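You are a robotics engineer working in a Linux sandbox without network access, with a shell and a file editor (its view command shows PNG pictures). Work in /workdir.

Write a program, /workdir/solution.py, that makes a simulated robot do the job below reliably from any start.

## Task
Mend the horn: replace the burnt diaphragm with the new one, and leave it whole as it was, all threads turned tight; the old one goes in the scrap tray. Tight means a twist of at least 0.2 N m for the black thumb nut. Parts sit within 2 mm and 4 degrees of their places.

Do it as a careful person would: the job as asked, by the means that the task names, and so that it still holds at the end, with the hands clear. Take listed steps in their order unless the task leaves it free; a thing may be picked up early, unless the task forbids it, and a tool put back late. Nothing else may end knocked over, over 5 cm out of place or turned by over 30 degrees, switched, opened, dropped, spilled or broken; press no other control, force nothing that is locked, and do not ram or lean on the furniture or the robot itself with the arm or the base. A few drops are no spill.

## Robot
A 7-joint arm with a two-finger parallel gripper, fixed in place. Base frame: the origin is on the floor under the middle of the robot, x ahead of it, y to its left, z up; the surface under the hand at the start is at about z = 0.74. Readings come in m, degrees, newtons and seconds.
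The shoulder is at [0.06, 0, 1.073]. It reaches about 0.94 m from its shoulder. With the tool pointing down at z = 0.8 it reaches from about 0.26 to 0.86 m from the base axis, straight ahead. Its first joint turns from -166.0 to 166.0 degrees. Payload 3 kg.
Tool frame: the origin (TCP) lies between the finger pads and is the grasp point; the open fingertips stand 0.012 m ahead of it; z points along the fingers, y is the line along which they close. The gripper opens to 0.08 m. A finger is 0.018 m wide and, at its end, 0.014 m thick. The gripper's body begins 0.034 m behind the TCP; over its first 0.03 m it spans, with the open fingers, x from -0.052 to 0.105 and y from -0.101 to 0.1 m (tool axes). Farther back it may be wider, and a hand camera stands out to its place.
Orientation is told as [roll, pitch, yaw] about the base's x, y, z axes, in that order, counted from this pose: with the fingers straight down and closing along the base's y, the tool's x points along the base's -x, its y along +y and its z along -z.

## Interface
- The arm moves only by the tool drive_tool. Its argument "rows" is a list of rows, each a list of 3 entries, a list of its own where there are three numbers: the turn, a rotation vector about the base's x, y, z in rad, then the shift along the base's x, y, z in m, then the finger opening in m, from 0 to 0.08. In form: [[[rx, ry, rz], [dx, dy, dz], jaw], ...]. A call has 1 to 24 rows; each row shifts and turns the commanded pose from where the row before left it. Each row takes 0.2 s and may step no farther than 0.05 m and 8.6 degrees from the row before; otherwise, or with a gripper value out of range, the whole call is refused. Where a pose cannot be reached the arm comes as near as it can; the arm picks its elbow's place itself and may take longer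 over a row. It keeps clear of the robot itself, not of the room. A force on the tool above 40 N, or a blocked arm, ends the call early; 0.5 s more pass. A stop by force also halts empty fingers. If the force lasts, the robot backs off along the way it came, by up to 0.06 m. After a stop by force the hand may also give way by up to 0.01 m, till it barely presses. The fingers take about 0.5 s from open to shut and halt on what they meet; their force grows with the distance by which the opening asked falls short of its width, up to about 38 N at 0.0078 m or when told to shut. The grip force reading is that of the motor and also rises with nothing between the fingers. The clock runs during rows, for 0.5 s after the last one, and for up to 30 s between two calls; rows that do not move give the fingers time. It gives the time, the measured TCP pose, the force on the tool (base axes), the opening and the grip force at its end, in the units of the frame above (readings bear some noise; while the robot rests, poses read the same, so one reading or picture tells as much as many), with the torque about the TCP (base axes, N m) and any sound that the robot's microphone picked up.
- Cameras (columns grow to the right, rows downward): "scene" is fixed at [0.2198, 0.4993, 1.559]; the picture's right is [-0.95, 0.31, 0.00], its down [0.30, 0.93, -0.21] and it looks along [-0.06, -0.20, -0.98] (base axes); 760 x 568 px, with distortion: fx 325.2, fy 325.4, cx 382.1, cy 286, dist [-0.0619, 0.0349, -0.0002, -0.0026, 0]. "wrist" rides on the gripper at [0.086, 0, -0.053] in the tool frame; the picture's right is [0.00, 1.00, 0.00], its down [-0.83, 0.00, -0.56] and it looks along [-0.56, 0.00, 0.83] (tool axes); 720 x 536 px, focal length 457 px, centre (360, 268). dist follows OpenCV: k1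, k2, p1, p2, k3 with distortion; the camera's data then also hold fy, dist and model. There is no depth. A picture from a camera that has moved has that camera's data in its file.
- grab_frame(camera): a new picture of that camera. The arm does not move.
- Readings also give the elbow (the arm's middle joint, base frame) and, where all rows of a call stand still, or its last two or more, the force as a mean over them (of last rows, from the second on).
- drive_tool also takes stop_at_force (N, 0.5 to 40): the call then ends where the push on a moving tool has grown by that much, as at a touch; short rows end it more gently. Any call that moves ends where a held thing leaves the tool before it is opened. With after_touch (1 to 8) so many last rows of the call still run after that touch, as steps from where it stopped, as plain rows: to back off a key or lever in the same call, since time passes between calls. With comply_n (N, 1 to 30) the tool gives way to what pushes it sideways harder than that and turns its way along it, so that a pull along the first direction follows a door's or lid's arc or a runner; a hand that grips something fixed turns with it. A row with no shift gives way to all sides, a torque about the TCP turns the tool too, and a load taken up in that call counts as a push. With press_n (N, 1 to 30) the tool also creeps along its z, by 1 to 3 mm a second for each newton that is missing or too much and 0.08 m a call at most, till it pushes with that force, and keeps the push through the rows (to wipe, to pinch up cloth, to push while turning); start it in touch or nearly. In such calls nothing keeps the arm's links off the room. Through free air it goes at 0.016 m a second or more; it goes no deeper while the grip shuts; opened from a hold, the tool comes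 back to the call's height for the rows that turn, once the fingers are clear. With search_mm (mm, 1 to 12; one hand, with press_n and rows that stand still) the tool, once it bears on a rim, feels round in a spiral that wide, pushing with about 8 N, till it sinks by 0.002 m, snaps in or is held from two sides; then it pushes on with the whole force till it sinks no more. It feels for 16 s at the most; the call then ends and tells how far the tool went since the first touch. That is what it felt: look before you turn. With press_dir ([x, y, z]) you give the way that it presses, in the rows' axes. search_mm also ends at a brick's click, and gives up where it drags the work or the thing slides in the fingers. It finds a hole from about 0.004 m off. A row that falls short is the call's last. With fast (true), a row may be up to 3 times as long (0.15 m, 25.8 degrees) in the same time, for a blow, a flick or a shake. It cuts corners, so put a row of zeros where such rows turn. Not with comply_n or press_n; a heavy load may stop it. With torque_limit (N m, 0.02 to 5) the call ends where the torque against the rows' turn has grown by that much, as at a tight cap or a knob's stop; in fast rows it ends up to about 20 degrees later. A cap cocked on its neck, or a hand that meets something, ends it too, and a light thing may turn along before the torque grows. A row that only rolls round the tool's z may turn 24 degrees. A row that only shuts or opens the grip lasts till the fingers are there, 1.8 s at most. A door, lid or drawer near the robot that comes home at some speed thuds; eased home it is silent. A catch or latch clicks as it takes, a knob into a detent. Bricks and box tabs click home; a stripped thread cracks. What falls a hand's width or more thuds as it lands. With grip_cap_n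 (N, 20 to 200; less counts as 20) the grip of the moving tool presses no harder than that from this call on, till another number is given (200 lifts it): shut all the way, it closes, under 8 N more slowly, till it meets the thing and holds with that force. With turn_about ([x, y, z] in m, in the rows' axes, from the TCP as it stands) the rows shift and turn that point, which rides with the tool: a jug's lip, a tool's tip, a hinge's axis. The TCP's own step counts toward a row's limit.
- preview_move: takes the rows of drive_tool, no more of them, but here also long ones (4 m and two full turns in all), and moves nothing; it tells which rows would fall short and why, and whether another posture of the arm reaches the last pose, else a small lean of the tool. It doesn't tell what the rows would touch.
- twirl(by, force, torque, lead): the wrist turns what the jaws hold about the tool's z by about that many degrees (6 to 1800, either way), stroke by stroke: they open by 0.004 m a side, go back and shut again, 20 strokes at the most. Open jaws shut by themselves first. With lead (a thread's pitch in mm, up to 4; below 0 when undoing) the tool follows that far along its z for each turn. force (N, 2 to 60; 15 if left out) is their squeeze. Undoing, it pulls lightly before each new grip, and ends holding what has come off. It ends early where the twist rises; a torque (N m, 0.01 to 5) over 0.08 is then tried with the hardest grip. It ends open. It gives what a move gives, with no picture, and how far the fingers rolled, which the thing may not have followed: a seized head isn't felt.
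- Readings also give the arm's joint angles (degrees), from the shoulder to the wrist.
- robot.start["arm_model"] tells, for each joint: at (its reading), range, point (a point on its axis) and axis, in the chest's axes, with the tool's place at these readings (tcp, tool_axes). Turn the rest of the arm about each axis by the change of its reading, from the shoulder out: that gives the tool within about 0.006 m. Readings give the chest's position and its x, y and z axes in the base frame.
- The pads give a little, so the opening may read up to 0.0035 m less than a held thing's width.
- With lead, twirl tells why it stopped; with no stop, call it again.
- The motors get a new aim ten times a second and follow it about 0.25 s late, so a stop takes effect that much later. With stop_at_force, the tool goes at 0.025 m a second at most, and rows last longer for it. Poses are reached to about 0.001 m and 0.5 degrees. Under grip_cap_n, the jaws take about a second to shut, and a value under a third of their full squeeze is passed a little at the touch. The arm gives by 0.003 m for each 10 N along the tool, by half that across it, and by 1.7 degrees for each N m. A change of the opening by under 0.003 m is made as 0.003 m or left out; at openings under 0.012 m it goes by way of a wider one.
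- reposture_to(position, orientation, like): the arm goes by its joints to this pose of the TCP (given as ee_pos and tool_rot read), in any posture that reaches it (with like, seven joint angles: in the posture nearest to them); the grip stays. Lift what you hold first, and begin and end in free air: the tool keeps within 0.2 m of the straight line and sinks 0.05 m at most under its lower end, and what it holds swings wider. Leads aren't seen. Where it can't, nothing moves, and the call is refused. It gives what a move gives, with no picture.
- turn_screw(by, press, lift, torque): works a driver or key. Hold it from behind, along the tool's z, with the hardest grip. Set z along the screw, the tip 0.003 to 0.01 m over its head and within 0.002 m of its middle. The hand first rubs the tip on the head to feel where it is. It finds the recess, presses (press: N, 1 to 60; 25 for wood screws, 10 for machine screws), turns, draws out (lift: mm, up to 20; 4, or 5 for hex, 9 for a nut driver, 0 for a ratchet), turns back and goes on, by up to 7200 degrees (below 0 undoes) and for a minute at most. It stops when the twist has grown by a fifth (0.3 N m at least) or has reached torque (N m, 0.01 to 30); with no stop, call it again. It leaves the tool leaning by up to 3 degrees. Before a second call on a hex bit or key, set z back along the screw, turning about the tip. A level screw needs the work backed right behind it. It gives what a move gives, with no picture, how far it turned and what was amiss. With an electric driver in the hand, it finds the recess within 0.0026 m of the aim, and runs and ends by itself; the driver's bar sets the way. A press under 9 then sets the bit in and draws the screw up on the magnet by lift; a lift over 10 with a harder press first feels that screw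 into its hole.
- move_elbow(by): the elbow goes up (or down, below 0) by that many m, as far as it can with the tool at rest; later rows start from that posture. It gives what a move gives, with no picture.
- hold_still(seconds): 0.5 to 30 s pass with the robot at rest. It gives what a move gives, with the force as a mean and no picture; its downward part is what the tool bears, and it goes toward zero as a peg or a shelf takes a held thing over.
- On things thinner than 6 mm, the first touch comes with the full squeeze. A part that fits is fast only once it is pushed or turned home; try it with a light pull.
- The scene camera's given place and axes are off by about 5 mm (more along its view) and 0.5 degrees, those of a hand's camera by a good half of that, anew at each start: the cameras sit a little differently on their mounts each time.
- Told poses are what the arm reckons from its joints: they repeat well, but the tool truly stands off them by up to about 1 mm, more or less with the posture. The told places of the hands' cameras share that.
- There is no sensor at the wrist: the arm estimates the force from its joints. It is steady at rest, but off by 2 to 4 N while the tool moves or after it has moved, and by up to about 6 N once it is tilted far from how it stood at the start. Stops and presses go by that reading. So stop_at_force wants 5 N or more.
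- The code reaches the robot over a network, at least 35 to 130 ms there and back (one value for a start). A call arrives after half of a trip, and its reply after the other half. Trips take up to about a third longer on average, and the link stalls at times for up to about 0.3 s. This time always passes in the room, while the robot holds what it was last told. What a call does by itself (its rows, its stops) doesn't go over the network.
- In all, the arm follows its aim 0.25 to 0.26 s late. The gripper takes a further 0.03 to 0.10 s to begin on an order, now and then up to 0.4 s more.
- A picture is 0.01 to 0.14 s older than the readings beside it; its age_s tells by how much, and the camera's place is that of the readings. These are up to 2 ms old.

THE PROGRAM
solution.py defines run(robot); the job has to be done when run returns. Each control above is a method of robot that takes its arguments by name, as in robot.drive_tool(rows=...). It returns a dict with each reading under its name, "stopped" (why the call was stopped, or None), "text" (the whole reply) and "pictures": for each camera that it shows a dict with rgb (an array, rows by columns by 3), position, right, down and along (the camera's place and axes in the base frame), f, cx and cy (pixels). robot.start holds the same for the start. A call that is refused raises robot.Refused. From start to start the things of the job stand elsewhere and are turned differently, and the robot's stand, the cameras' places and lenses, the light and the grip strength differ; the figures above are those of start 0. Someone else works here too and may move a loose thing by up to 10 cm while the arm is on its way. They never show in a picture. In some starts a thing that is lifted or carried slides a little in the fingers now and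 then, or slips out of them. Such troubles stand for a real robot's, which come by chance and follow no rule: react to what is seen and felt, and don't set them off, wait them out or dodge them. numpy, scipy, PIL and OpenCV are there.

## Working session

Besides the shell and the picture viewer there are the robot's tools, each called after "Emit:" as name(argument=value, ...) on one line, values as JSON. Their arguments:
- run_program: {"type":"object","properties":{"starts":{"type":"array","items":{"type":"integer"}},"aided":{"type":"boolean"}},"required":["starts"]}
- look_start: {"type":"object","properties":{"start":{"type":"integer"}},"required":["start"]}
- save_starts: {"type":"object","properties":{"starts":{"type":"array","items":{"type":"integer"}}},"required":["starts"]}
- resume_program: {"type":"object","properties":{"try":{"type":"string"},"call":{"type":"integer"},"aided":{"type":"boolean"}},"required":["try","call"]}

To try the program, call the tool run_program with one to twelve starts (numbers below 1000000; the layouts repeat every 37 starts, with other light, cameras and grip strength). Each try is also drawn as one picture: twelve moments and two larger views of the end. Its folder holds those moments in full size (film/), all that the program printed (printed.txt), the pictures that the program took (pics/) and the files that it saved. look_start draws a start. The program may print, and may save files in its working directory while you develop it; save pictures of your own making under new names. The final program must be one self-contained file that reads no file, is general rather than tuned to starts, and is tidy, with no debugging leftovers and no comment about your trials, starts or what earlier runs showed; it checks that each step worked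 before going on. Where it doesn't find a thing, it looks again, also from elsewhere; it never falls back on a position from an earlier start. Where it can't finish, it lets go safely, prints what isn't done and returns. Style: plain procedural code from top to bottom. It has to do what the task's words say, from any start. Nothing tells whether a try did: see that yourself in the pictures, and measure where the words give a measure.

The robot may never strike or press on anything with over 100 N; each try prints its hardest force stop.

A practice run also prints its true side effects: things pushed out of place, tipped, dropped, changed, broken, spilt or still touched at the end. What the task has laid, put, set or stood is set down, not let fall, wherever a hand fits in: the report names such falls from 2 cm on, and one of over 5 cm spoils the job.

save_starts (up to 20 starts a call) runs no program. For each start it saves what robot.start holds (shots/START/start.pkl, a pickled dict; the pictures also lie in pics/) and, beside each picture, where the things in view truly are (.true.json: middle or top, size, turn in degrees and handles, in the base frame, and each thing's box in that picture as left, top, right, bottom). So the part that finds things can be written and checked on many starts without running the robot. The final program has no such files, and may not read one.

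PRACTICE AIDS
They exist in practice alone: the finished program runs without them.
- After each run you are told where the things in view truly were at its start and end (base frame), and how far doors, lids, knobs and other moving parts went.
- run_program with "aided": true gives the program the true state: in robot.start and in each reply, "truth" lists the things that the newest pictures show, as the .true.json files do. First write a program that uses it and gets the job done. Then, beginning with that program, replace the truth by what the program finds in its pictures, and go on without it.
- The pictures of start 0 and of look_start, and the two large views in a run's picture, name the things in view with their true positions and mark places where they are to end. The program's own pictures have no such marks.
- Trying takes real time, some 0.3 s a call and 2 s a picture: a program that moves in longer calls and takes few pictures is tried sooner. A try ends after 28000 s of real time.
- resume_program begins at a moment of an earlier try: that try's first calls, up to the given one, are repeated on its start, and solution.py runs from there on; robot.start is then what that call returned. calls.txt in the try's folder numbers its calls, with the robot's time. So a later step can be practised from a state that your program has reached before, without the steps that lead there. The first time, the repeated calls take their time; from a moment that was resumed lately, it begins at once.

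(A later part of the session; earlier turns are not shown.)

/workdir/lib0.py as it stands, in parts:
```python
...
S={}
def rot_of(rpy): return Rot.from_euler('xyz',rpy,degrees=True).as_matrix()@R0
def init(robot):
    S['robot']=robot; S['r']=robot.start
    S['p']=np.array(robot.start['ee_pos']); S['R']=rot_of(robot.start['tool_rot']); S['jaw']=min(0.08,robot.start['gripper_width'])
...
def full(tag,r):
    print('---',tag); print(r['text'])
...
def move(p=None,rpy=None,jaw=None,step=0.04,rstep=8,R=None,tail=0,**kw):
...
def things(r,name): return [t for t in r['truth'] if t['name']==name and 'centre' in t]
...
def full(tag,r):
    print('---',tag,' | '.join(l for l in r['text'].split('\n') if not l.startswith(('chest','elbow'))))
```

```bash
cd /workdir; d=$(ls -d runs/* | tail -1); echo $d; cat $d/printed.txt | sed 's/mean force[^|]*|//; s/stops so far[^|]*|//' | uniq | cut -c1-560 | awk '!(/^    / && seen[$0]++)'; ls $d/pics/*.png | xargs -n1 basename | xargs; tail -1 $d/calls.txt
```

```text
runs/012_start11
     horn driver [0.417, 0.475, 0.802] 1.0 0
     diaphragm [0.417, 0.476, 0.841] 170.0 0
     driver cover [0.569, 0.348, 0.762] 62.0 0
     black thumb nut [0.26, 0.35, 0.748] 84.0 0
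     black thumb nut [0.2, 0.351, 0.748] 175.0 0
     burnt diaphragm [0.229, 0.501, 0.753] 60.0 0
seat t 491.0 p [0.2669, 0.6026, 0.8599] [-0.1, -0.1, -30.9] F [-2.9, 1.1, -0.9] T [0.0, -0.34, 0.17] w 0.0 32.0 stop None
--- search time: 504.0 | ee_pos: [0.2676, 0.6012, 0.7793] | tool_rot: [4.0, 1.0, -31.5] | contact_force: [-1.5, 3.1, -2.2] |  ft_torque: [-0.26, -0.15, -0.17] | gripper_width: 0.0 | finger_force: 31.3 | joint angles: [64.2, 39.6, 6.6, 109.4, -8.7, 27.4, 108.2] | joints allow a turn about the tool's z of: [50.0, -350.0] | the tool went since the first touch: [-0.0001, -0.0014, -0.0148] | stops so far: 1, the hardest at 40 N
seat t 510.8 p [0.267, 0.6018, 0.8602] [4.0, 1.0, -31.5] F [-1.2, -0.1, -2.5] T [-0.07, -0.17, 0.04] w 0.0 31.8 stop None
grip t 521.8 p [0.2608, 0.3492, 0.7547] [-0.1, -0.5, 90.2] F [-1.4, 2.4, -0.3] T [-0.39, -0.1, 0.19] w 0.0 28.5 stop None
     black thumb nut [0.209, 0.264, 0.748] 79.0 0
touch t 530.2 p [0.416, 0.5216, 0.8751] [-0.1, 0.2, 179.6] F [0.8, 0.9, -2.2] T [0.04, -0.02, 0.04] w 0.0 27.9 stop stopped in row 10: the force on the tool changed by as much as was asked; the commanded pose now lies on the row's line, as far along as the tool got
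--- twirl time: 532.4 | ee_pos: [0.4161, 0.5216, 0.8751] | tool_rot: [-0.1, 0.3, 179.6] | contact_force: [1.1, 1.3, -2.7] |  ft_torque: [0.04, -0.03, 0.04] | gripper_width: 0.0 | finger_force: 27.5 | joint angles: [43.1, 29.3, 13.4, 109.1, -9.9, 42.4, -117.5] |  fingers rolled: 0.0 | strokes: 0 | stopped: the jaws are shut, and hold nothing
--- elbow time: 538.4 | ee_pos: [0.4158, 0.5213, 0.9298] | tool_rot: [0.3, -0.1, 60.3] | contact_force: [0.6, 0.4, -2.7] | ft_torque: [0.0, 0.1, -0.03] | gripper_width: 0.0401 | finger_force: 0.1 | joint angles: [58.5, 23.4, -3.1, 108.3, 2.0, 48.3, -5.9] | out of reach, approached as far as the arm can: row 1 | stops so far: 1, the hardest at 40 N
grip t 545.3 p [0.2006, 0.3514, 0.7554] [0.0, 0.0, 89.8] F [-1.0, 0.6, -3.1] T [-0.05, -0.08, -0.03] w 0.0251 41.2 stop None
     black thumb nut [0.2, 0.35, 0.912] 175.0 0
     black thumb nut [0.38, 0.452, 0.88] -95.0 0
touch t 553.2 p [0.3793, 0.4522, 0.8783] [0.0, 0.3, -179.7] F [-1.5, 1.0, 0.1] T [-0.24, -0.09, 0.05] w 0.0251 40.8 stop stopped in row 8: the force on the tool changed by as much as was asked; the commanded pose now lies on the row's line, as far along as the tool got
     horn driver [0.417, 0.475, 0.801] 1.0 0
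     black thumb nut [0.38, 0.453, 0.871] -95.0 0
--- search time: 561.0 | ee_pos: [0.3762, 0.4513, 0.8753] | tool_rot: [-0.3, 0.2, -179.8] | contact_force: [-0.5, 1.3, -1.1] |  ft_torque: [-0.07, -0.11, 0.02] | gripper_width: 0.0249 | finger_force: 40.1 | joint angles: [57.0, 17.6, -2.0, 127.4, 1.1, 34.6, -126.0] | joints allow a turn about the tool's z of: [280.0, -90.0] | the tool went since the first touch: [-0.0029, -0.001, -0.0031] |  stopped in row 24: it sank and bears again, or is held from two sides; the commanded pose is now the measured one
     black thumb nut [0.377, 0.452, 0.868] -99.0 0
--- twirl time: 625.1 | ee_pos: [0.3771, 0.4517, 0.8725] | tool_rot: [0.0, 0.0, -80.6] | contact_force: [-1.9, -0.1, -3.1] |  ft_torque: [-0.01, -0.34, 0.04] | gripper_width: 0.0399 | finger_force: 0.0 | joint angles: [94.2, 23.4, -38.8, 126.2, 24.1, 37.6, 118.9] |  fingers rolled: 1160.0 | strokes: 7
     horn driver [0.416, 0.475, 0.802] 1.0 0
     diaphragm [0.417, 0.475, 0.841] 170.0 0
     black thumb nut [0.377, 0.452, 0.865] 176.0 0
--- twirl time: 686.5 | ee_pos: [0.3772, 0.4509, 0.8709] | tool_rot: [-0.2, -0.4, -81.4] | contact_force: [-1.4, 0.7, -2.4] |  ft_torque: [-0.32, -0.25, 0.13] | gripper_width: 0.0388 | finger_force: 0.1 | joint angles: [96.0, 24.4, -40.7, 125.8, 25.5, 38.5, 118.8] |  fingers rolled: 900.0 | strokes: 6
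     horn driver [0.416, 0.475, 0.802] 0.0 0
     black thumb nut [0.377, 0.452, 0.862] -6.0 0
--- twirl time: 717.3 | ee_pos: [0.3773, 0.4513, 0.8707] | tool_rot: [0.1, 0.3, 60.1] | contact_force: [-1.1, 0.2, -3.9] |  ft_torque: [-0.08, -0.21, -0.09] | gripper_width: 0.0388 | finger_force: 0.0 | joint angles: [61.6, 18.6, -6.6, 126.8, 3.7, 35.2, -7.8] |  fingers rolled: 87.0 | strokes: 4 | stopped: the twist at the wrist rose to the torque asked for
     black thumb nut [0.377, 0.452, 0.862] -99.0 0
--- elbow time: 720.4 | ee_pos: [0.3771, 0.4516, 0.9301] | tool_rot: [0.1, 0.3, 60.1] | contact_force: [-1.3, 1.5, -3.3] | ft_torque: [-0.26, -0.26, -0.09] | gripper_width: 0.0388 | finger_force: 0.2 | joint angles: [61.4, 11.8, -6.6, 125.9, 2.1, 42.7, -6.7] | out of reach, approached as far as the arm can: row 1 | stops so far: 1, the hardest at 40 N
220_wrist.png 222_wrist.png 224_wrist.png 226_wrist.png 229_wrist.png 232_wrist.png 235_wrist.png 241_wrist.png 244_wrist.png 246_wrist.png 249_wrist.png 251_wrist.png 259_wrist.png 262_wrist.png 264_wrist.png 267_wrist.png 270_wrist.png 273_wrist.png 275_wrist.png 277_wrist.png
245 720.4 s move_elbow
```

```bash
cd /workdir; cat > body.py <<'E'
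import time
Z=[0,0,0]
def brief(tag,r):
    print(tag,r['time'],r['ee_pos'],r['tool_rot'],'F',r['contact_force'],'T',r['ft_torque'],'w',r['gripper_width'],r['finger_force'],'J',r['joint angles'],r['stopped'],[l for l in r['text'].split('\n') if 'sound' in l or 'crack' in l or 'heard' in l])
def run(robot):
    init(robot)
    H=np.array(things(robot.start,'horn driver')[0]['centre'])
    N=[np.array(t['centre']) for t in things(robot.start,'black thumb nut')]
    def G(n):
        g=robot.grab_frame(camera='wrist')
        print('    ',[(t['centre'],t['yaw']) for t in things(g,'black thumb nut') if np.linalg.norm(np.array(t['centre'])-n)<0.03],[(t['centre'],t['yaw']) for t in things(g,'horn driver')])
    b=np.degrees(np.arctan2(H[1],H[0]-0.06))
    def goto(n,yaw,lean=0):
        bb=np.arctan2(n[1],n[0]-0.06)
        R=Rot.from_rotvec(np.radians(lean)*np.array([np.sin(bb),-np.cos(bb),0])).as_matrix()@rot_of([0,0,yaw])
        move([n[0],n[1],max(S['p'][2],0.93)],R=R,jaw=0.04); r=move([n[0],n[1],0.93],R=R); brief('above',r)
        r=move([n[0],n[1],0.869],R=R,stop_at_force=8); brief('down',r); return R
    if abs(H[0]-0.417)<0.002:
        n=N[1]; goto(n,b+45)
        r=move(jaw=0.0); brief('grip',r)
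        for i in range(14):
            r=robot.drive_tool(rows=[[[0,0,np.radians(2)],Z,0.0],[Z,Z,0.0],[Z,Z,0.0]]); brief('undo',r)
            if i%3==2: G(n)
        for i in range(30):
            r=robot.drive_tool(rows=[[[0,0,-np.radians(2)],Z,0.0],[Z,Z,0.0],[Z,Z,0.0]]); brief('do',r)
            if i%3==2: G(n)
    elif abs(H[0]-0.484)<0.002:
        n=N[1]; goto(n,b+45)
        r=robot.twirl(by=-120,lead=-1.0,force=20,torque=1.0); full('twirl',r); G(n)
        for tq in (0.25,0.35,0.5,0.7,1.0,1.5):
            r=robot.twirl(by=360,lead=1.0,force=20,torque=tq); full('twirl %.2f'%tq,r); G(n)
    else:
        far=abs(H[0]-0.545)<0.002
        n=N[0]; R=goto(n,b-45,3.5 if far else 0)
        ax=-R[:,2]*np.radians(22.5)
        for i in range(16):
            rows=[[Z,Z,0.0]]+[[list(ax),Z,0.0]]*8+[[Z,Z,0.0]]
            r=robot.drive_tool(rows=rows); brief('turn',r); z0=r['ee_pos'][2]
            r=robot.drive_tool(rows=[[Z,[0,0,0.003],0.0],[Z,Z,0.0]])
            if r['ee_pos'][2]>z0+0.0015: brief('off',r); break
            r=robot.drive_tool(rows=[[Z,[0,0,-0.003+0.0005],0.0],[Z,Z,0.036]]+[[list(-ax),Z,0.036]]*8)
            if i%4==0: brief('back',r); G(n)
        G(n)
E
cat lib0.py body.py > solution.py
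```

```text
(no output)
```

Emit:
run_program(starts=[11,0,22,4], aided=true)

```text
start 11: the program ran to its end; ended at 65 s after 62 calls; force stops 0; side effects: hd nut1 is still touched; picture: runs/013_start11/film.png
truly, at the start (base frame, m): horn driver middle [0.417, 0.475, 0.801], turned 1.0 degrees; diaphragm middle [0.564, 0.577, 0.749], turned -95.0 degrees; driver cover middle [0.417, 0.475, 0.854], turned 1.0 degrees; black thumb nut middle [0.416, 0.521, 0.862], turned 1.0 degrees; black thumb nut middle [0.378, 0.452, 0.862], turned 1.0 degrees; black thumb nut middle [0.457, 0.453, 0.862], turned 1.0 degrees; scrap tray top [0.23, 0.5, 0.744], turned 0.0 degrees; scrap tray middle [0.23, 0.5, 0.752], turned 0.0 degrees; horn driver leaflet middle [0.306, 0.736, 0.873], turned 4.0 degrees
truly, at the end (base frame, m): horn driver middle [0.417, 0.475, 0.801], turned 1.0 degrees; diaphragm middle [0.564, 0.577, 0.749], turned -95.0 degrees; driver cover middle [0.417, 0.475, 0.854], turned 1.0 degrees; black thumb nut middle [0.416, 0.521, 0.862], turned 1.0 degrees; black thumb nut middle [0.378, 0.452, 0.862], turned -22.0 degrees; black thumb nut middle [0.457, 0.453, 0.862], turned 1.0 degrees; scrap tray top [0.23, 0.5, 0.744], turned 0.0 degrees; scrap tray middle [0.23, 0.5, 0.752], turned 0.0 degrees; horn driver leaflet middle [0.306, 0.736, 0.873], turned 4.0 degrees
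 41.7 J [55.6, 18.6, -0.6, 126.9, -0.2, 34.4, -37.2] None []
do 49.6 [0.3782, 0.452, 0.8698] [-0.2, 0.1, 90.3] F [-2.0, 0.3, -1.9] T [-0.05, -0.48, 0.16] w 0.0247 40.9 J [55.8, 18.6, -0.9, 126.9, 0.0, 34.5, -35.3] None []
     [([0.378, 0.452, 0.862], -12.0)] [([0.417, 0.475, 0.801], 1.0)]
do 51.0 [0.3782, 0.452, 0.8698] [-0.2, 0.2, 88.6] F [-2.0, -0.9, -2.2] T [0.2, -0.02, 0.43] w 0.0247 41.2 J [56.0, 18.6, -1.1, 126.8, 0.2, 34.6, -33.8] None []
do 52.2 [0.3782, 0.452, 0.8698] [-0.1, 0.2, 86.5] F [-1.5, -1.6, -2.8] T [0.09, -0.44, 0.12] w 0.0247 41.0 J [56.3, 18.6, -1.4, 126.8, 0.4, 34.7, -31.8] None []
do 53.4 [0.3783, 0.452, 0.8698] [-0.4, 0.3, 84.4] F [-0.3, -0.9, -3.3] T [0.14, 0.09, 0.35] w 0.0247 41.1 J [56.7, 18.6, -1.8, 126.8, 0.2, 34.6, -29.5] None []
     [([0.378, 0.452, 0.862], -17.0)] [([0.417, 0.475, 0.801], 1.0)]
do 54.7 [0.3783, 0.452, 0.8698] [-0.4, 0.1, 82.6] F [-0.2, -0.1, -3.0] T [0.08, 0.16, 0.4] w 0.0247 41.0 J [56.9, 18.6, -2.0, 126.9, 0.4, 34.3, -27.8] None []
do 56.0 [0.3783, 0.452, 0.8698] [-0.3, 0.1, 80.6] F [-1.2, 0.1, -3.1] T [-0.18, -0.43, 0.31] w 0.0249 41.3 J [59.6, 18.7, -4.5, 126.8, 2.0, 34.6, -26.9] None []
do 57.2 [0.3783, 0.4521, 0.8698] [-0.2, 0.2, 78.8] F [-1.5, 0.9, -2.5] T [-0.02, -0.1, 0.4] w 0.0249 40.6 J [59.7, 18.7, -4.7, 126.7, 2.2, 34.7, -25.4] None []
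     [([0.378, 0.452, 0.862], -21.0)] [([0.417, 0.475, 0.801], 1.0)]
do 58.5 [0.3784, 0.4521, 0.8698] [0.0, 0.3, 76.6] F [-1.1, 1.9, -2.1] T [-0.36, -0.35, 0.17] w 0.0249 41.1 J [59.9, 18.8, -5.0, 126.6, 2.5, 35.0, -23.4] None []
do 59.8 [0.3784, 0.4521, 0.8698] [-0.4, 0.3, 74.4] F [-0.3, 1.4, -2.2] T [-0.23, -0.06, -0.03] w 0.0251 41.2 J [60.4, 18.8, -5.4, 126.7, 2.2, 34.8, -21.0] None []
do 61.0 [0.3783, 0.4521, 0.8698] [-0.3, 0.1, 72.4] F [-1.2, 1.1, -2.6] T [-0.17, -0.12, 0.26] w 0.0251 41.4 J [60.6, 18.7, -5.6, 126.8, 2.6, 34.6, -19.2] None []
     [([0.378, 0.452, 0.862], -22.0)] [([0.417, 0.475, 0.801], 1.0)]
do 62.3 [0.3783, 0.4521, 0.8698] [-0.2, 0.2, 70.6] F [-2.3, 1.1, -2.4] T [-0.15, -0.03, 0.28] w 0.0253 41.0 J [60.8, 18.8, -5.8, 126.7, 2.9, 34.8, -17.6] None []
do 63.5 [0.3784, 0.4522, 0.8698] [-0.1, 0.2, 68.3] F [-1.7, 0.6, -2.6] T [-0.32, -0.42, 0.15] w 0.0253 40.9 J [61.1, 18.8, -6.1, 126.6, 3.1, 34.9, -15.6] None []
do 64.8 [0.3784, 0.4522, 0.8697] [-0.2, 0.3, 66.4] F [-1.5, -0.2, -2.9] T [0.05, -0.06, 0.24] w 0.0253 40.7 J [61.4, 18.9, -6.4, 126.6, 3.1, 34.9, -13.6] None []
     [([0.378, 0.452, 0.862], -22.0)] [([0.417, 0.475, 0.801], 1.0)]

start 0: the program ran to its end; ended at 153 s after 17 calls; force stops 0; side effects: none; picture: runs/013_start0/film.png
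truly, at the start (base frame, m): horn driver middle [0.484, 0.447, 0.801], turned -1.0 degrees; diaphragm middle [0.692, 0.478, 0.749], turned -23.0 degrees; driver cover middle [0.484, 0.447, 0.854], turned -1.0 degrees; black thumb nut middle [0.485, 0.493, 0.862], turned -1.0 degrees; black thumb nut middle [0.444, 0.425, 0.862], turned -1.0 degrees; black thumb nut middle [0.523, 0.424, 0.862], turned -1.0 degrees; scrap tray top [0.28, 0.5, 0.744], turned 0.0 degrees; test speaker middle [0.0, 0.635, 0.786], turned 0.0 degrees; blue plug middle [0.024, 0.488, 0.747], turned 0.0 degrees; blue lead middle [0.0, 0.364, 0.743]; scrap tray middle [0.28, 0.5, 0.752], turned 0.0 degrees
truly, at the end (base frame, m): horn driver middle [0.483, 0.446, 0.801], turned -1.0 degrees; diaphragm middle [0.692, 0.478, 0.749], turned -23.0 degrees; driver cover middle [0.483, 0.446, 0.854], turned -1.0 degrees; black thumb nut middle [0.484, 0.492, 0.862], turned -1.0 degrees; black thumb nut middle [0.442, 0.424, 0.862], turned -15.0 degrees; black thumb nut middle [0.522, 0.423, 0.862], turned -1.0 degrees; scrap tray top [0.28, 0.5, 0.744], turned 0.0 degrees; scrap tray middle [0.28, 0.5, 0.752], turned 0.0 degrees; horn driver leaflet middle [0.365, 0.78, 0.873], turned 6.0 degrees; blue plug middle [0.024, 0.488, 0.747], turned 0.0 degrees
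.4247, 0.8698] | tool_rot: [0.0, 0.4, 160.4] | contact_force: [1.8, 0.4, 0.2] | mean force: [1.93, 0.31, 0.11] | ft_torque: [-0.02, -0.04, 0.02] | gripper_width: 0.0389 | finger_force: 0.0 | joint angles: [33.2, 21.9, 14.7, 122.6, -9.7, 36.4, -105.7] | fingers rolled: 87.0 | strokes: 3 | stopped: the twist at the wrist rose to the torque asked for
     [([0.444, 0.425, 0.862], -5.0)] [([0.484, 0.447, 0.801], -1.0)]
--- twirl 0.35 time: 45.0 | ee_pos: [0.4436, 0.4249, 0.8696] | tool_rot: [0.0, 0.4, 151.9] | contact_force: [0.2, 0.1, 0.6] | mean force: [0.63, 0.29, 0.48] | ft_torque: [0.1, -0.19, 0.16] | gripper_width: 0.0389 | finger_force: 0.0 | joint angles: [34.2, 21.8, 13.7, 122.6, -9.1, 36.4, -97.5] | fingers rolled: 1.0 | strokes: 2 | stopped: the twist at the wrist rose to the torque asked for
     [([0.444, 0.425, 0.862], -8.0)] [([0.484, 0.447, 0.801], -1.0)]
--- twirl 0.50 time: 66.0 | ee_pos: [0.4447, 0.4246, 0.8698] | tool_rot: [0.0, -0.4, -27.4] | contact_force: [0.3, -0.5, 0.5] | mean force: [-0.08, -0.47, 0.06] | ft_torque: [0.1, -0.18, -0.13] | gripper_width: 0.0389 | finger_force: 0.1 | joint angles: [62.0, 21.9, -14.0, 122.5, 8.0, 36.4, 69.8] | fingers rolled: 360.0 | strokes: 3
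     [([0.443, 0.425, 0.862], -12.0)] [([0.483, 0.447, 0.801], -1.0)]
--- twirl 0.70 time: 96.8 | ee_pos: [0.4426, 0.4244, 0.8697] | tool_rot: [-0.5, -0.2, -27.6] | contact_force: [0.6, -1.5, 0.2] | mean force: [0.81, -0.9, 0.57] | ft_torque: [0.22, 0.04, 0.0] | gripper_width: 0.0389 | finger_force: 0.0 | joint angles: [57.7, 21.4, -9.6, 122.5, 5.3, 36.8, 72.0] | fingers rolled: 360.0 | strokes: 3
     [([0.443, 0.425, 0.862], -13.0)] [([0.483, 0.447, 0.801], -1.0)]
--- twirl 1.00 time: 124.9 | ee_pos: [0.4424, 0.4244, 0.8709] | tool_rot: [-0.7, -0.3, -27.8] | contact_force: [0.5, -0.4, 0.6] | mean force: [0.39, -0.63, 1.02] | ft_torque: [0.18, -0.05, -0.16] | gripper_width: 0.0389 | finger_force: 0.1 | joint angles: [62.6, 21.8, -14.5, 122.3, 8.1, 37.4, 70.3] | fingers rolled: 360.0 | strokes: 3
     [([0.443, 0.424, 0.862], -15.0)] [([0.483, 0.447, 0.801], -1.0)]
--- twirl 1.50 time: 152.8 | ee_pos: [0.4428, 0.4244, 0.8706] | tool_rot: [-0.8, -0.5, -28.4] | contact_force: [1.3, -0.1, -0.2] | mean force: [1.22, -0.38, 0.05] | ft_torque: [0.17, 0.04, -0.08] | gripper_width: 0.0389 | finger_force: 0.0 | joint angles: [63.5, 22.0, -15.4, 122.2, 8.2, 37.5, 70.9] | fingers rolled: 360.0 | strokes: 3
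     [([0.442, 0.424, 0.862], -15.0)] [([0.483, 0.446, 0.801], -1.0)]

start 22: the program ran to its end; ended at 87 s after 42 calls; force stops 0; side effects: hd nut0 is still touched; picture: runs/013_start22/film.png
truly, at the start (base frame, m): horn driver middle [0.545, 0.592, 0.801], turned -21.0 degrees; diaphragm middle [0.737, 0.517, 0.749], turned -8.0 degrees; driver cover middle [0.545, 0.592, 0.854], turned -21.0 degrees; black thumb nut middle [0.562, 0.635, 0.862], turned -21.0 degrees; black thumb nut middle [0.5, 0.584, 0.862], turned -21.0 degrees; black thumb nut middle [0.574, 0.556, 0.862], turned -21.0 degrees; scrap tray top [0.28, 0.65, 0.744], turned 0.0 degrees
truly, at the end (base frame, m): horn driver middle [0.546, 0.592, 0.801], turned -20.0 degrees; diaphragm middle [0.737, 0.517, 0.749], turned -8.0 degrees; driver cover middle [0.545, 0.592, 0.854], turned -20.0 degrees; black thumb nut middle [0.562, 0.635, 0.87], turned -8.0 degrees; black thumb nut middle [0.5, 0.585, 0.862], turned -20.0 degrees; black thumb nut middle [0.575, 0.557, 0.862], turned -20.0 degrees; scrap tray top [0.28, 0.65, 0.744], turned 0.0 degrees; horn driver leaflet middle [0.454, 0.898, 0.873], turned -20.0 degrees; scrap tray middle [0.28, 0.65, 0.752], turned 0.0 degrees
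3 [0.5614, 0.6343, 0.8705] [-2.4, 2.4, -174.1] F [-1.3, -2.9, 3.0] T [-0.11, 0.15, -0.07] w 0.0246 48.9 J [40.3, 67.3, 25.4, 45.7, -25.3, 67.6, -126.5] None []
turn 24.2 [0.5618, 0.6347, 0.8704] [-2.3, 2.6, -174.2] F [1.6, 2.3, 0.9] T [-0.4, 0.17, 0.1] w 0.0246 48.6 J [40.5, 67.2, 25.1, 45.6, -25.2, 67.6, -126.4] None []
turn 30.7 [0.5619, 0.6348, 0.8708] [-2.2, 2.5, -174.4] F [1.6, 2.2, 0.7] T [-0.34, 0.13, -0.1] w 0.0248 49.3 J [40.7, 67.4, 24.8, 45.2, -24.9, 67.9, -126.3] None []
turn 37.4 [0.5624, 0.635, 0.8712] [-2.2, 2.4, -174.4] F [-0.3, 0.9, 1.2] T [-0.18, 0.11, 0.11] w 0.0248 48.6 J [40.8, 67.7, 24.7, 44.5, -24.7, 68.2, -126.6] None []
back 41.5 [0.5619, 0.6355, 0.8712] [2.8, -2.3, 5.3] F [0.5, -0.7, 1.9] T [-0.13, 0.21, 0.02] w 0.0356 0.0 J [51.1, 64.6, 1.3, 46.5, -1.0, 65.2, 46.6] None []
     [([0.562, 0.635, 0.864], 172.0)] [([0.546, 0.592, 0.801], -21.0)]
turn 44.6 [0.562, 0.6349, 0.8718] [-2.2, 2.4, -174.1] F [-1.0, 0.9, 4.1] T [-0.06, 0.03, -0.07] w 0.0246 48.6 J [40.9, 67.5, 24.7, 44.7, -24.7, 68.2, -126.8] None []
turn 51.3 [0.562, 0.6349, 0.8722] [-2.2, 2.4, -174.1] F [2.0, 3.7, -0.7] T [-0.34, 0.34, 0.0] w 0.0248 49.1 J [40.9, 67.5, 24.7, 44.6, -24.6, 68.3, -126.8] None []
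turn 58.2 [0.5616, 0.6353, 0.8728] [-2.2, 2.4, -174.2] F [-0.2, 2.0, 3.2] T [-0.18, 0.02, -0.12] w 0.0248 49.4 J [40.9, 67.3, 24.6, 44.9, -24.5, 68.2, -126.7] None []
turn 65.0 [0.5613, 0.635, 0.8745] [-2.4, 2.4, -174.2] F [-2.0, 1.1, 5.6] T [-0.41, 0.09, 0.04] w 0.0245 49.3 J [40.8, 67.0, 24.6, 45.3, -24.3, 68.0, -126.7] None []
back 69.1 [0.5616, 0.6356, 0.8729] [2.4, -2.5, 5.5] F [2.7, 0.1, 2.0] T [-0.01, 0.54, 0.11] w 0.0365 0.1 J [51.3, 64.7, 0.9, 46.1, -1.0, 65.7, 46.5] None []
     [([0.562, 0.636, 0.866], 172.0)] [([0.546, 0.592, 0.801], -20.0)]
turn 72.1 [0.5614, 0.6351, 0.8739] [-2.3, 2.3, -174.4] F [1.1, 0.9, 0.9] T [-0.23, 0.26, 0.03] w 0.0248 49.0 J [41.0, 67.3, 24.5, 44.7, -24.3, 68.4, -126.7] None []
turn 79.0 [0.5613, 0.635, 0.8743] [-2.2, 2.2, -174.3] F [-2.0, 1.1, 3.7] T [-0.21, 0.24, -0.07] w 0.0246 48.8 J [41.1, 67.5, 24.4, 44.3, -24.1, 68.7, -126.8] None []
turn 85.8 [0.5619, 0.6351, 0.875] [-2.4, 2.5, -174.3] F [1.2, 2.0, 2.5] T [-0.22, 0.27, 0.18] w 0.0248 48.9 J [40.9, 67.0, 24.4, 45.2, -24.2, 68.0, -126.7] None []
off 86.8 [0.5619, 0.6349, 0.877] [-2.3, 2.4, -174.4] F [0.9, 1.5, 0.9] T [-0.37, 0.21, -0.08] w 0.0248 49.2 J [40.9, 66.8, 24.4, 45.2, -24.2, 68.2, -126.6] None []
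     [([0.562, 0.635, 0.87], -8.0)] [([0.546, 0.592, 0.801], -20.0)]

start 4: the program ran to its end; ended at 84 s after 42 calls; force stops 0; side effects: hd nut0 is still touched; picture: runs/013_start4/film.png
truly, at the start (base frame, m): horn driver middle [0.46, 0.395, 0.801], turned 0.0 degrees; diaphragm middle [0.6, 0.472, 0.749], turned 27.0 degrees; driver cover middle [0.46, 0.394, 0.854], turned 0.0 degrees; black thumb nut middle [0.46, 0.441, 0.862], turned 0.0 degrees; black thumb nut middle [0.42, 0.371, 0.862], turned 0.0 degrees; black thumb nut middle [0.5, 0.372, 0.862], turned 0.0 degrees; scrap tray top [0.28, 0.5, 0.744], turned 0.0 degrees
truly, at the end (base frame, m): horn driver middle [0.46, 0.395, 0.801], turned 0.0 degrees; driver cover middle [0.46, 0.395, 0.854], turned 0.0 degrees; black thumb nut middle [0.462, 0.441, 0.871], turned 6.0 degrees; black thumb nut middle [0.42, 0.372, 0.862], turned 0.0 degrees; black thumb nut middle [0.5, 0.372, 0.862], turned 0.0 degrees; scrap tray top [0.28, 0.5, 0.744], turned 0.0 degrees; scrap tray middle [0.28, 0.5, 0.752], turned 0.0 degrees; horn driver leaflet middle [0.441, 0.719, 0.873], turned -8.0 degrees
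, 0.4404, 0.8702] [0.2, 0.2, 179.8] F [-4.6, -3.0, 0.3] T [0.06, 0.15, -0.06] w 0.0251 52.0 J [-1.0, 37.2, 51.3, 115.3, -40.6, 47.1, -105.7] None []
turn 23.5 [0.4587, 0.4404, 0.871] [0.1, 0.4, 179.9] F [-2.8, -4.2, 3.3] T [0.14, 0.25, 0.08] w 0.0251 52.2 J [-1.7, 37.6, 52.1, 115.5, -41.5, 47.2, -105.2] None []
turn 30.1 [0.4594, 0.4405, 0.8715] [0.4, 0.2, -179.9] F [-2.9, -5.3, 3.5] T [0.01, 0.14, -0.1] w 0.0251 51.9 J [-1.4, 37.6, 52.0, 115.0, -41.1, 47.9, -105.7] None []
turn 36.7 [0.4592, 0.4407, 0.8711] [0.5, 0.1, 179.9] F [-4.3, -1.3, -0.5] T [-0.17, 0.16, 0.0] w 0.0251 51.9 J [-1.3, 37.5, 51.9, 115.0, -40.9, 47.9, -105.6] None []
back 40.5 [0.4607, 0.4411, 0.872] [0.2, 0.1, -0.7] F [0.3, -1.0, 0.6] T [0.05, -0.03, 0.16] w 0.0359 0.0 J [28.6, 25.5, 19.5, 117.2, -12.7, 39.2, 56.9] None []
     [([0.46, 0.441, 0.864], -178.0)] [([0.46, 0.395, 0.801], 0.0)]
turn 43.4 [0.4588, 0.4407, 0.8723] [0.2, 0.1, 179.8] F [-2.7, -2.1, -0.4] T [-0.02, 0.14, -0.07] w 0.0251 52.1 J [-1.4, 37.3, 51.9, 115.3, -40.6, 47.5, -105.7] None []
turn 50.1 [0.459, 0.4408, 0.8724] [0.3, 0.2, -180.0] F [-4.1, -1.8, -0.3] T [0.03, 0.13, -0.04] w 0.0251 52.4 J [-1.1, 37.1, 51.6, 115.2, -40.4, 47.5, -106.0] None []
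turn 56.8 [0.4593, 0.4405, 0.8737] [0.2, 0.1, 179.9] F [-4.1, -1.9, 1.9] T [0.03, 0.17, 0.01] w 0.0251 52.3 J [-1.0, 36.9, 51.4, 115.2, -39.9, 47.4, -106.3] None []
turn 63.3 [0.4593, 0.4407, 0.8736] [0.3, 0.0, 179.9] F [-3.9, -2.1, 1.1] T [-0.15, -0.01, -0.03] w 0.0251 52.5 J [-1.5, 37.3, 52.0, 115.1, -40.5, 47.9, -105.8] None []
back 67.1 [0.4599, 0.4413, 0.874] [0.2, 0.2, -0.9] F [0.4, -2.2, 0.3] T [0.27, 0.04, 0.07] w 0.0359 0.0 J [28.6, 25.3, 19.5, 117.2, -12.6, 39.5, 57.1] None []
     [([0.46, 0.441, 0.866], -176.0)] [([0.46, 0.395, 0.801], 0.0)]
turn 70.0 [0.4596, 0.4408, 0.8741] [0.3, 0.0, 179.9] F [-3.0, -2.6, 0.1] T [-0.03, -0.06, -0.04] w 0.0248 52.3 J [-1.2, 37.1, 51.8, 115.0, -40.2, 47.8, -106.1] None []
turn 76.7 [0.4594, 0.441, 0.8748] [0.3, 0.0, -179.9] F [-4.6, -2.8, 2.3] T [0.09, 0.15, -0.02] w 0.0248 51.7 J [-1.1, 36.8, 51.6, 115.1, -39.8, 47.7, -106.5] None []
turn 83.2 [0.4597, 0.4411, 0.8749] [0.1, -0.2, 179.9] F [-3.1, -2.9, -0.5] T [0.13, 0.13, 0.01] w 0.0248 51.4 J [-1.8, 37.3, 52.4, 115.0, -40.3, 48.0, -106.1] None []
off 84.2 [0.4613, 0.4411, 0.8779] [0.1, -0.1, 179.6] F [-0.3, -0.8, 0.1] T [0.05, 0.02, 0.08] w 0.0248 52.0 J [-1.9, 37.1, 52.5, 114.9, -40.0, 48.2, -106.1] None []
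     [([0.462, 0.441, 0.871], 6.0)] [([0.46, 0.395, 0.801], 0.0)]
```

```bash
cd /workdir; cat runs/013_start11/printed.txt | sed -E 's/\[0\.[0-9]+, 0\.[0-9]+, 0\.[0-9]+\] \[[-0-9.]+, [-0-9.]+, /yaw /; s/F \[[^]]*\]//; s/J \[[^]]*\]//; s/T \[[-0-9.]+, [-0-9.]+,/Tz/; s/None \[\]//' | paste -sd' ' | fold -w 4000; echo; cat runs/013_start0/printed.txt | sed -E 's/\| (ee_pos|contact_force|mean force|joint angles|finger_force)[^|]*//g'
```

```text
above 4.8 yaw 98.0]  Tz -0.15] w 0.0401 0.1   down 7.9 yaw 98.0]  Tz 0.07] w 0.0401 0.0   grip 8.9 yaw 98.1]  Tz -0.02] w 0.0251 41.3   undo 10.1 yaw 99.6]  Tz -0.03] w 0.0249 41.0   undo 11.3 yaw 101.7]  Tz -0.12] w 0.0249 41.1   undo 12.6 yaw 103.7]  Tz 0.05] w 0.0249 41.6        [([0.377, 0.452, 0.862], 5.0)] [([0.417, 0.475, 0.801], 1.0)] undo 13.9 yaw 106.0]  Tz 0.1] w 0.0249 41.1   undo 15.2 yaw 107.7]  Tz 0.01] w 0.0249 40.4   undo 16.4 yaw 109.8]  Tz -0.08] w 0.0249 41.2        [([0.377, 0.452, 0.862], 10.0)] [([0.417, 0.475, 0.801], 1.0)] undo 17.8 yaw 111.9]  Tz -0.08] w 0.0247 41.0   undo 19.0 yaw 113.7]  Tz -0.22] w 0.0247 41.7   undo 20.2 yaw 115.9]  Tz -0.14] w 0.0247 40.9        [([0.378, 0.452, 0.862], 14.0)] [([0.417, 0.475, 0.801], 1.0)] undo 21.6 yaw 117.7]  Tz -0.08] w 0.0245 40.8   undo 22.9 yaw 120.0]  Tz -0.05] w 0.0245 40.8   undo 24.1 yaw 121.8]  Tz -0.12] w 0.0245 40.9        [([0.378, 0.452, 0.862], 19.0)] [([0.417, 0.475, 0.801], 1.0)] undo 25.4 yaw 123.7]  Tz -0.05] w 0.0245 40.9   undo 26.6 yaw 126.0]  Tz -0.03] w 0.0245 41.5   do 27.9 yaw 124.2]  Tz -0.04] w 0.0245 41.0   do 29.3 yaw 121.9]  Tz -0.05] w 0.0245 40.6   do 30.6 yaw 120.0]  Tz 0.01] w 0.0245 40.9        [([0.378, 0.452, 0.862], 17.0)] [([0.417, 0.475, 0.801], 1.0)] do 31.9 yaw 118.1]  Tz -0.09] w 0.0245 40.7   do 33.1 yaw 116.1]  Tz -0.16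] w 0.0245 41.6   do 34.4 yaw 114.2]  Tz -0.25] w 0.0245 40.7        [([0.378, 0.452, 0.862], 11.0)] [([0.417, 0.475, 0.801], 1.0)] do 35.7 yaw 112.2]  Tz -0.02] w 0.0245 41.0   do 36.9 yaw 110.2]  Tz 0.05] w 0.0245 41.2   do 38.2 yaw 108.0]  Tz 0.13] w 0.0245 41.4        [([0.378, 0.452, 0.862], 5.0)] [([0.417, 0.475, 0.801], 1.0)] do 39.5 yaw 106.1]  Tz 0.12] w 0.0245 40.5   do 40.8 yaw 104.3]  Tz 0.09] w 0.0245 40.8   do 42.0 yaw 102.1]  Tz 0.04] w 0.0245 40.9        [([0.378, 0.452, 0.862], -1.0)] [([0.417, 0.475, 0.801], 1.0)] do 43.3 yaw 100.3]  Tz 0.04] w 0.0245 40.9   do 44.6 yaw 98.5]  Tz -0.02] w 0.0245 41.0   do 45.8 yaw 96.1]  Tz 0.16] w 0.0245 41.6        [([0.378, 0.452, 0.862], -7.0)] [([0.417, 0.475, 0.801], 1.0)] do 47.1 yaw 94.4]  Tz 0.17] w 0.0247 40.9   do 48.4 yaw 92.3]  Tz 0.15] w 0.0247 41.7   do 49.6 yaw 90.3]  Tz 0.16] w 0.0247 40.9        [([0.378, 0.452, 0.862], -12.0)] [([0.417, 0.475, 0.801], 1.0)] do 51.0 yaw 88.6]  Tz 0.43] w 0.0247 41.2   do 52.2 yaw 86.5]  Tz 0.12] w 0.0247 41.0   do 53.4 yaw 84.4]  Tz 0.35] w 0.0247 41.1        [([0.378, 0.452, 0.862], -17.0)] [([0.417, 0.475, 0.801], 1.0)] do 54.7 yaw 82.6]  Tz 0.4] w 0.0247 41.0   do 56.0 yaw 80.6]  Tz 0.31] w 0.0249 41.3   do 57.2 yaw 78.8]  Tz 0.4] w 0.0249 40.6        [([0.378, 0.452, 0.862], -21.0)] [([0.417, 0.475, 0.801], 1.0)] do 58.5 yaw 76.6]  Tz 0.17] w 0.0249 41.1   do 59.8 yaw 74.4]  Tz -0.03] w 0.0251 41.2   do 61.0 yaw 72.4]  Tz 0.26] w 0.0251 41.4        [([0.378, 0.452, 0.862], -22.0)] [([0.417, 0.475, 0.801], 1.0)] do 62.3 yaw 70.6]  Tz 0.28] w 0.0253 41.0   do 63.5 yaw 68.3]  Tz 0.15] w 0.0253 40.9   do 64.8 yaw 66.4]  Tz 0.24] w 0.0253 40.7        [([0.378, 0.452, 0.862], -22.0)] [([0.417, 0.475, 0.801], 1.0)]

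above 4.8 [0.4432, 0.4249, 0.93] [0.0, 0.0, 91.7] F [1.2, -1.6, 0.7] T [0.23, 0.0, 0.02] w 0.0399 0.0 J [51.8, 14.6, -3.9, 121.8, 1.4, 43.6, -44.6] None []
down 7.8 [0.4444, 0.4255, 0.8694] [-0.1, 0.0, 91.2] F [1.9, -1.4, 1.7] T [-0.03, 0.07, 0.07] w 0.0399 0.1 J [51.0, 21.3, -3.1, 122.5, 1.8, 36.2, -44.5] None []
--- twirl time: 18.1 | tool_rot: [0.0, 0.1, -148.9] | ft_torque: [0.13, -0.08, 0.05] | gripper_width: 0.0399 | fingers rolled: -120.0 | strokes: 2
     [([0.444, 0.425, 0.862], 106.0)] [([0.484, 0.447, 0.801], -1.0)]
--- twirl 0.25 time: 33.2 | tool_rot: [0.0, 0.4, 160.4] | ft_torque: [-0.02, -0.04, 0.02] | gripper_width: 0.0389 | fingers rolled: 87.0 | strokes: 3 | stopped: the twist at the wrist rose to the torque asked for
     [([0.444, 0.425, 0.862], -5.0)] [([0.484, 0.447, 0.801], -1.0)]
--- twirl 0.35 time: 45.0 | tool_rot: [0.0, 0.4, 151.9] | ft_torque: [0.1, -0.19, 0.16] | gripper_width: 0.0389 | fingers rolled: 1.0 | strokes: 2 | stopped: the twist at the wrist rose to the torque asked for
     [([0.444, 0.425, 0.862], -8.0)] [([0.484, 0.447, 0.801], -1.0)]
--- twirl 0.50 time: 66.0 | tool_rot: [0.0, -0.4, -27.4] | ft_torque: [0.1, -0.18, -0.13] | gripper_width: 0.0389 | fingers rolled: 360.0 | strokes: 3
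     [([0.443, 0.425, 0.862], -12.0)] [([0.483, 0.447, 0.801], -1.0)]
--- twirl 0.70 time: 96.8 | tool_rot: [-0.5, -0.2, -27.6] | ft_torque: [0.22, 0.04, 0.0] | gripper_width: 0.0389 | fingers rolled: 360.0 | strokes: 3
     [([0.443, 0.425, 0.862], -13.0)] [([0.483, 0.447, 0.801], -1.0)]
--- twirl 1.00 time: 124.9 | tool_rot: [-0.7, -0.3, -27.8] | ft_torque: [0.18, -0.05, -0.16] | gripper_width: 0.0389 | fingers rolled: 360.0 | strokes: 3
     [([0.443, 0.424, 0.862], -15.0)] [([0.483, 0.447, 0.801], -1.0)]
--- twirl 1.50 time: 152.8 | tool_rot: [-0.8, -0.5, -28.4] | ft_torque: [0.17, 0.04, -0.08] | gripper_width: 0.0389 | fingers rolled: 360.0 | strokes: 3
     [([0.442, 0.424, 0.862], -15.0)] [([0.483, 0.446, 0.801], -1.0)]
```

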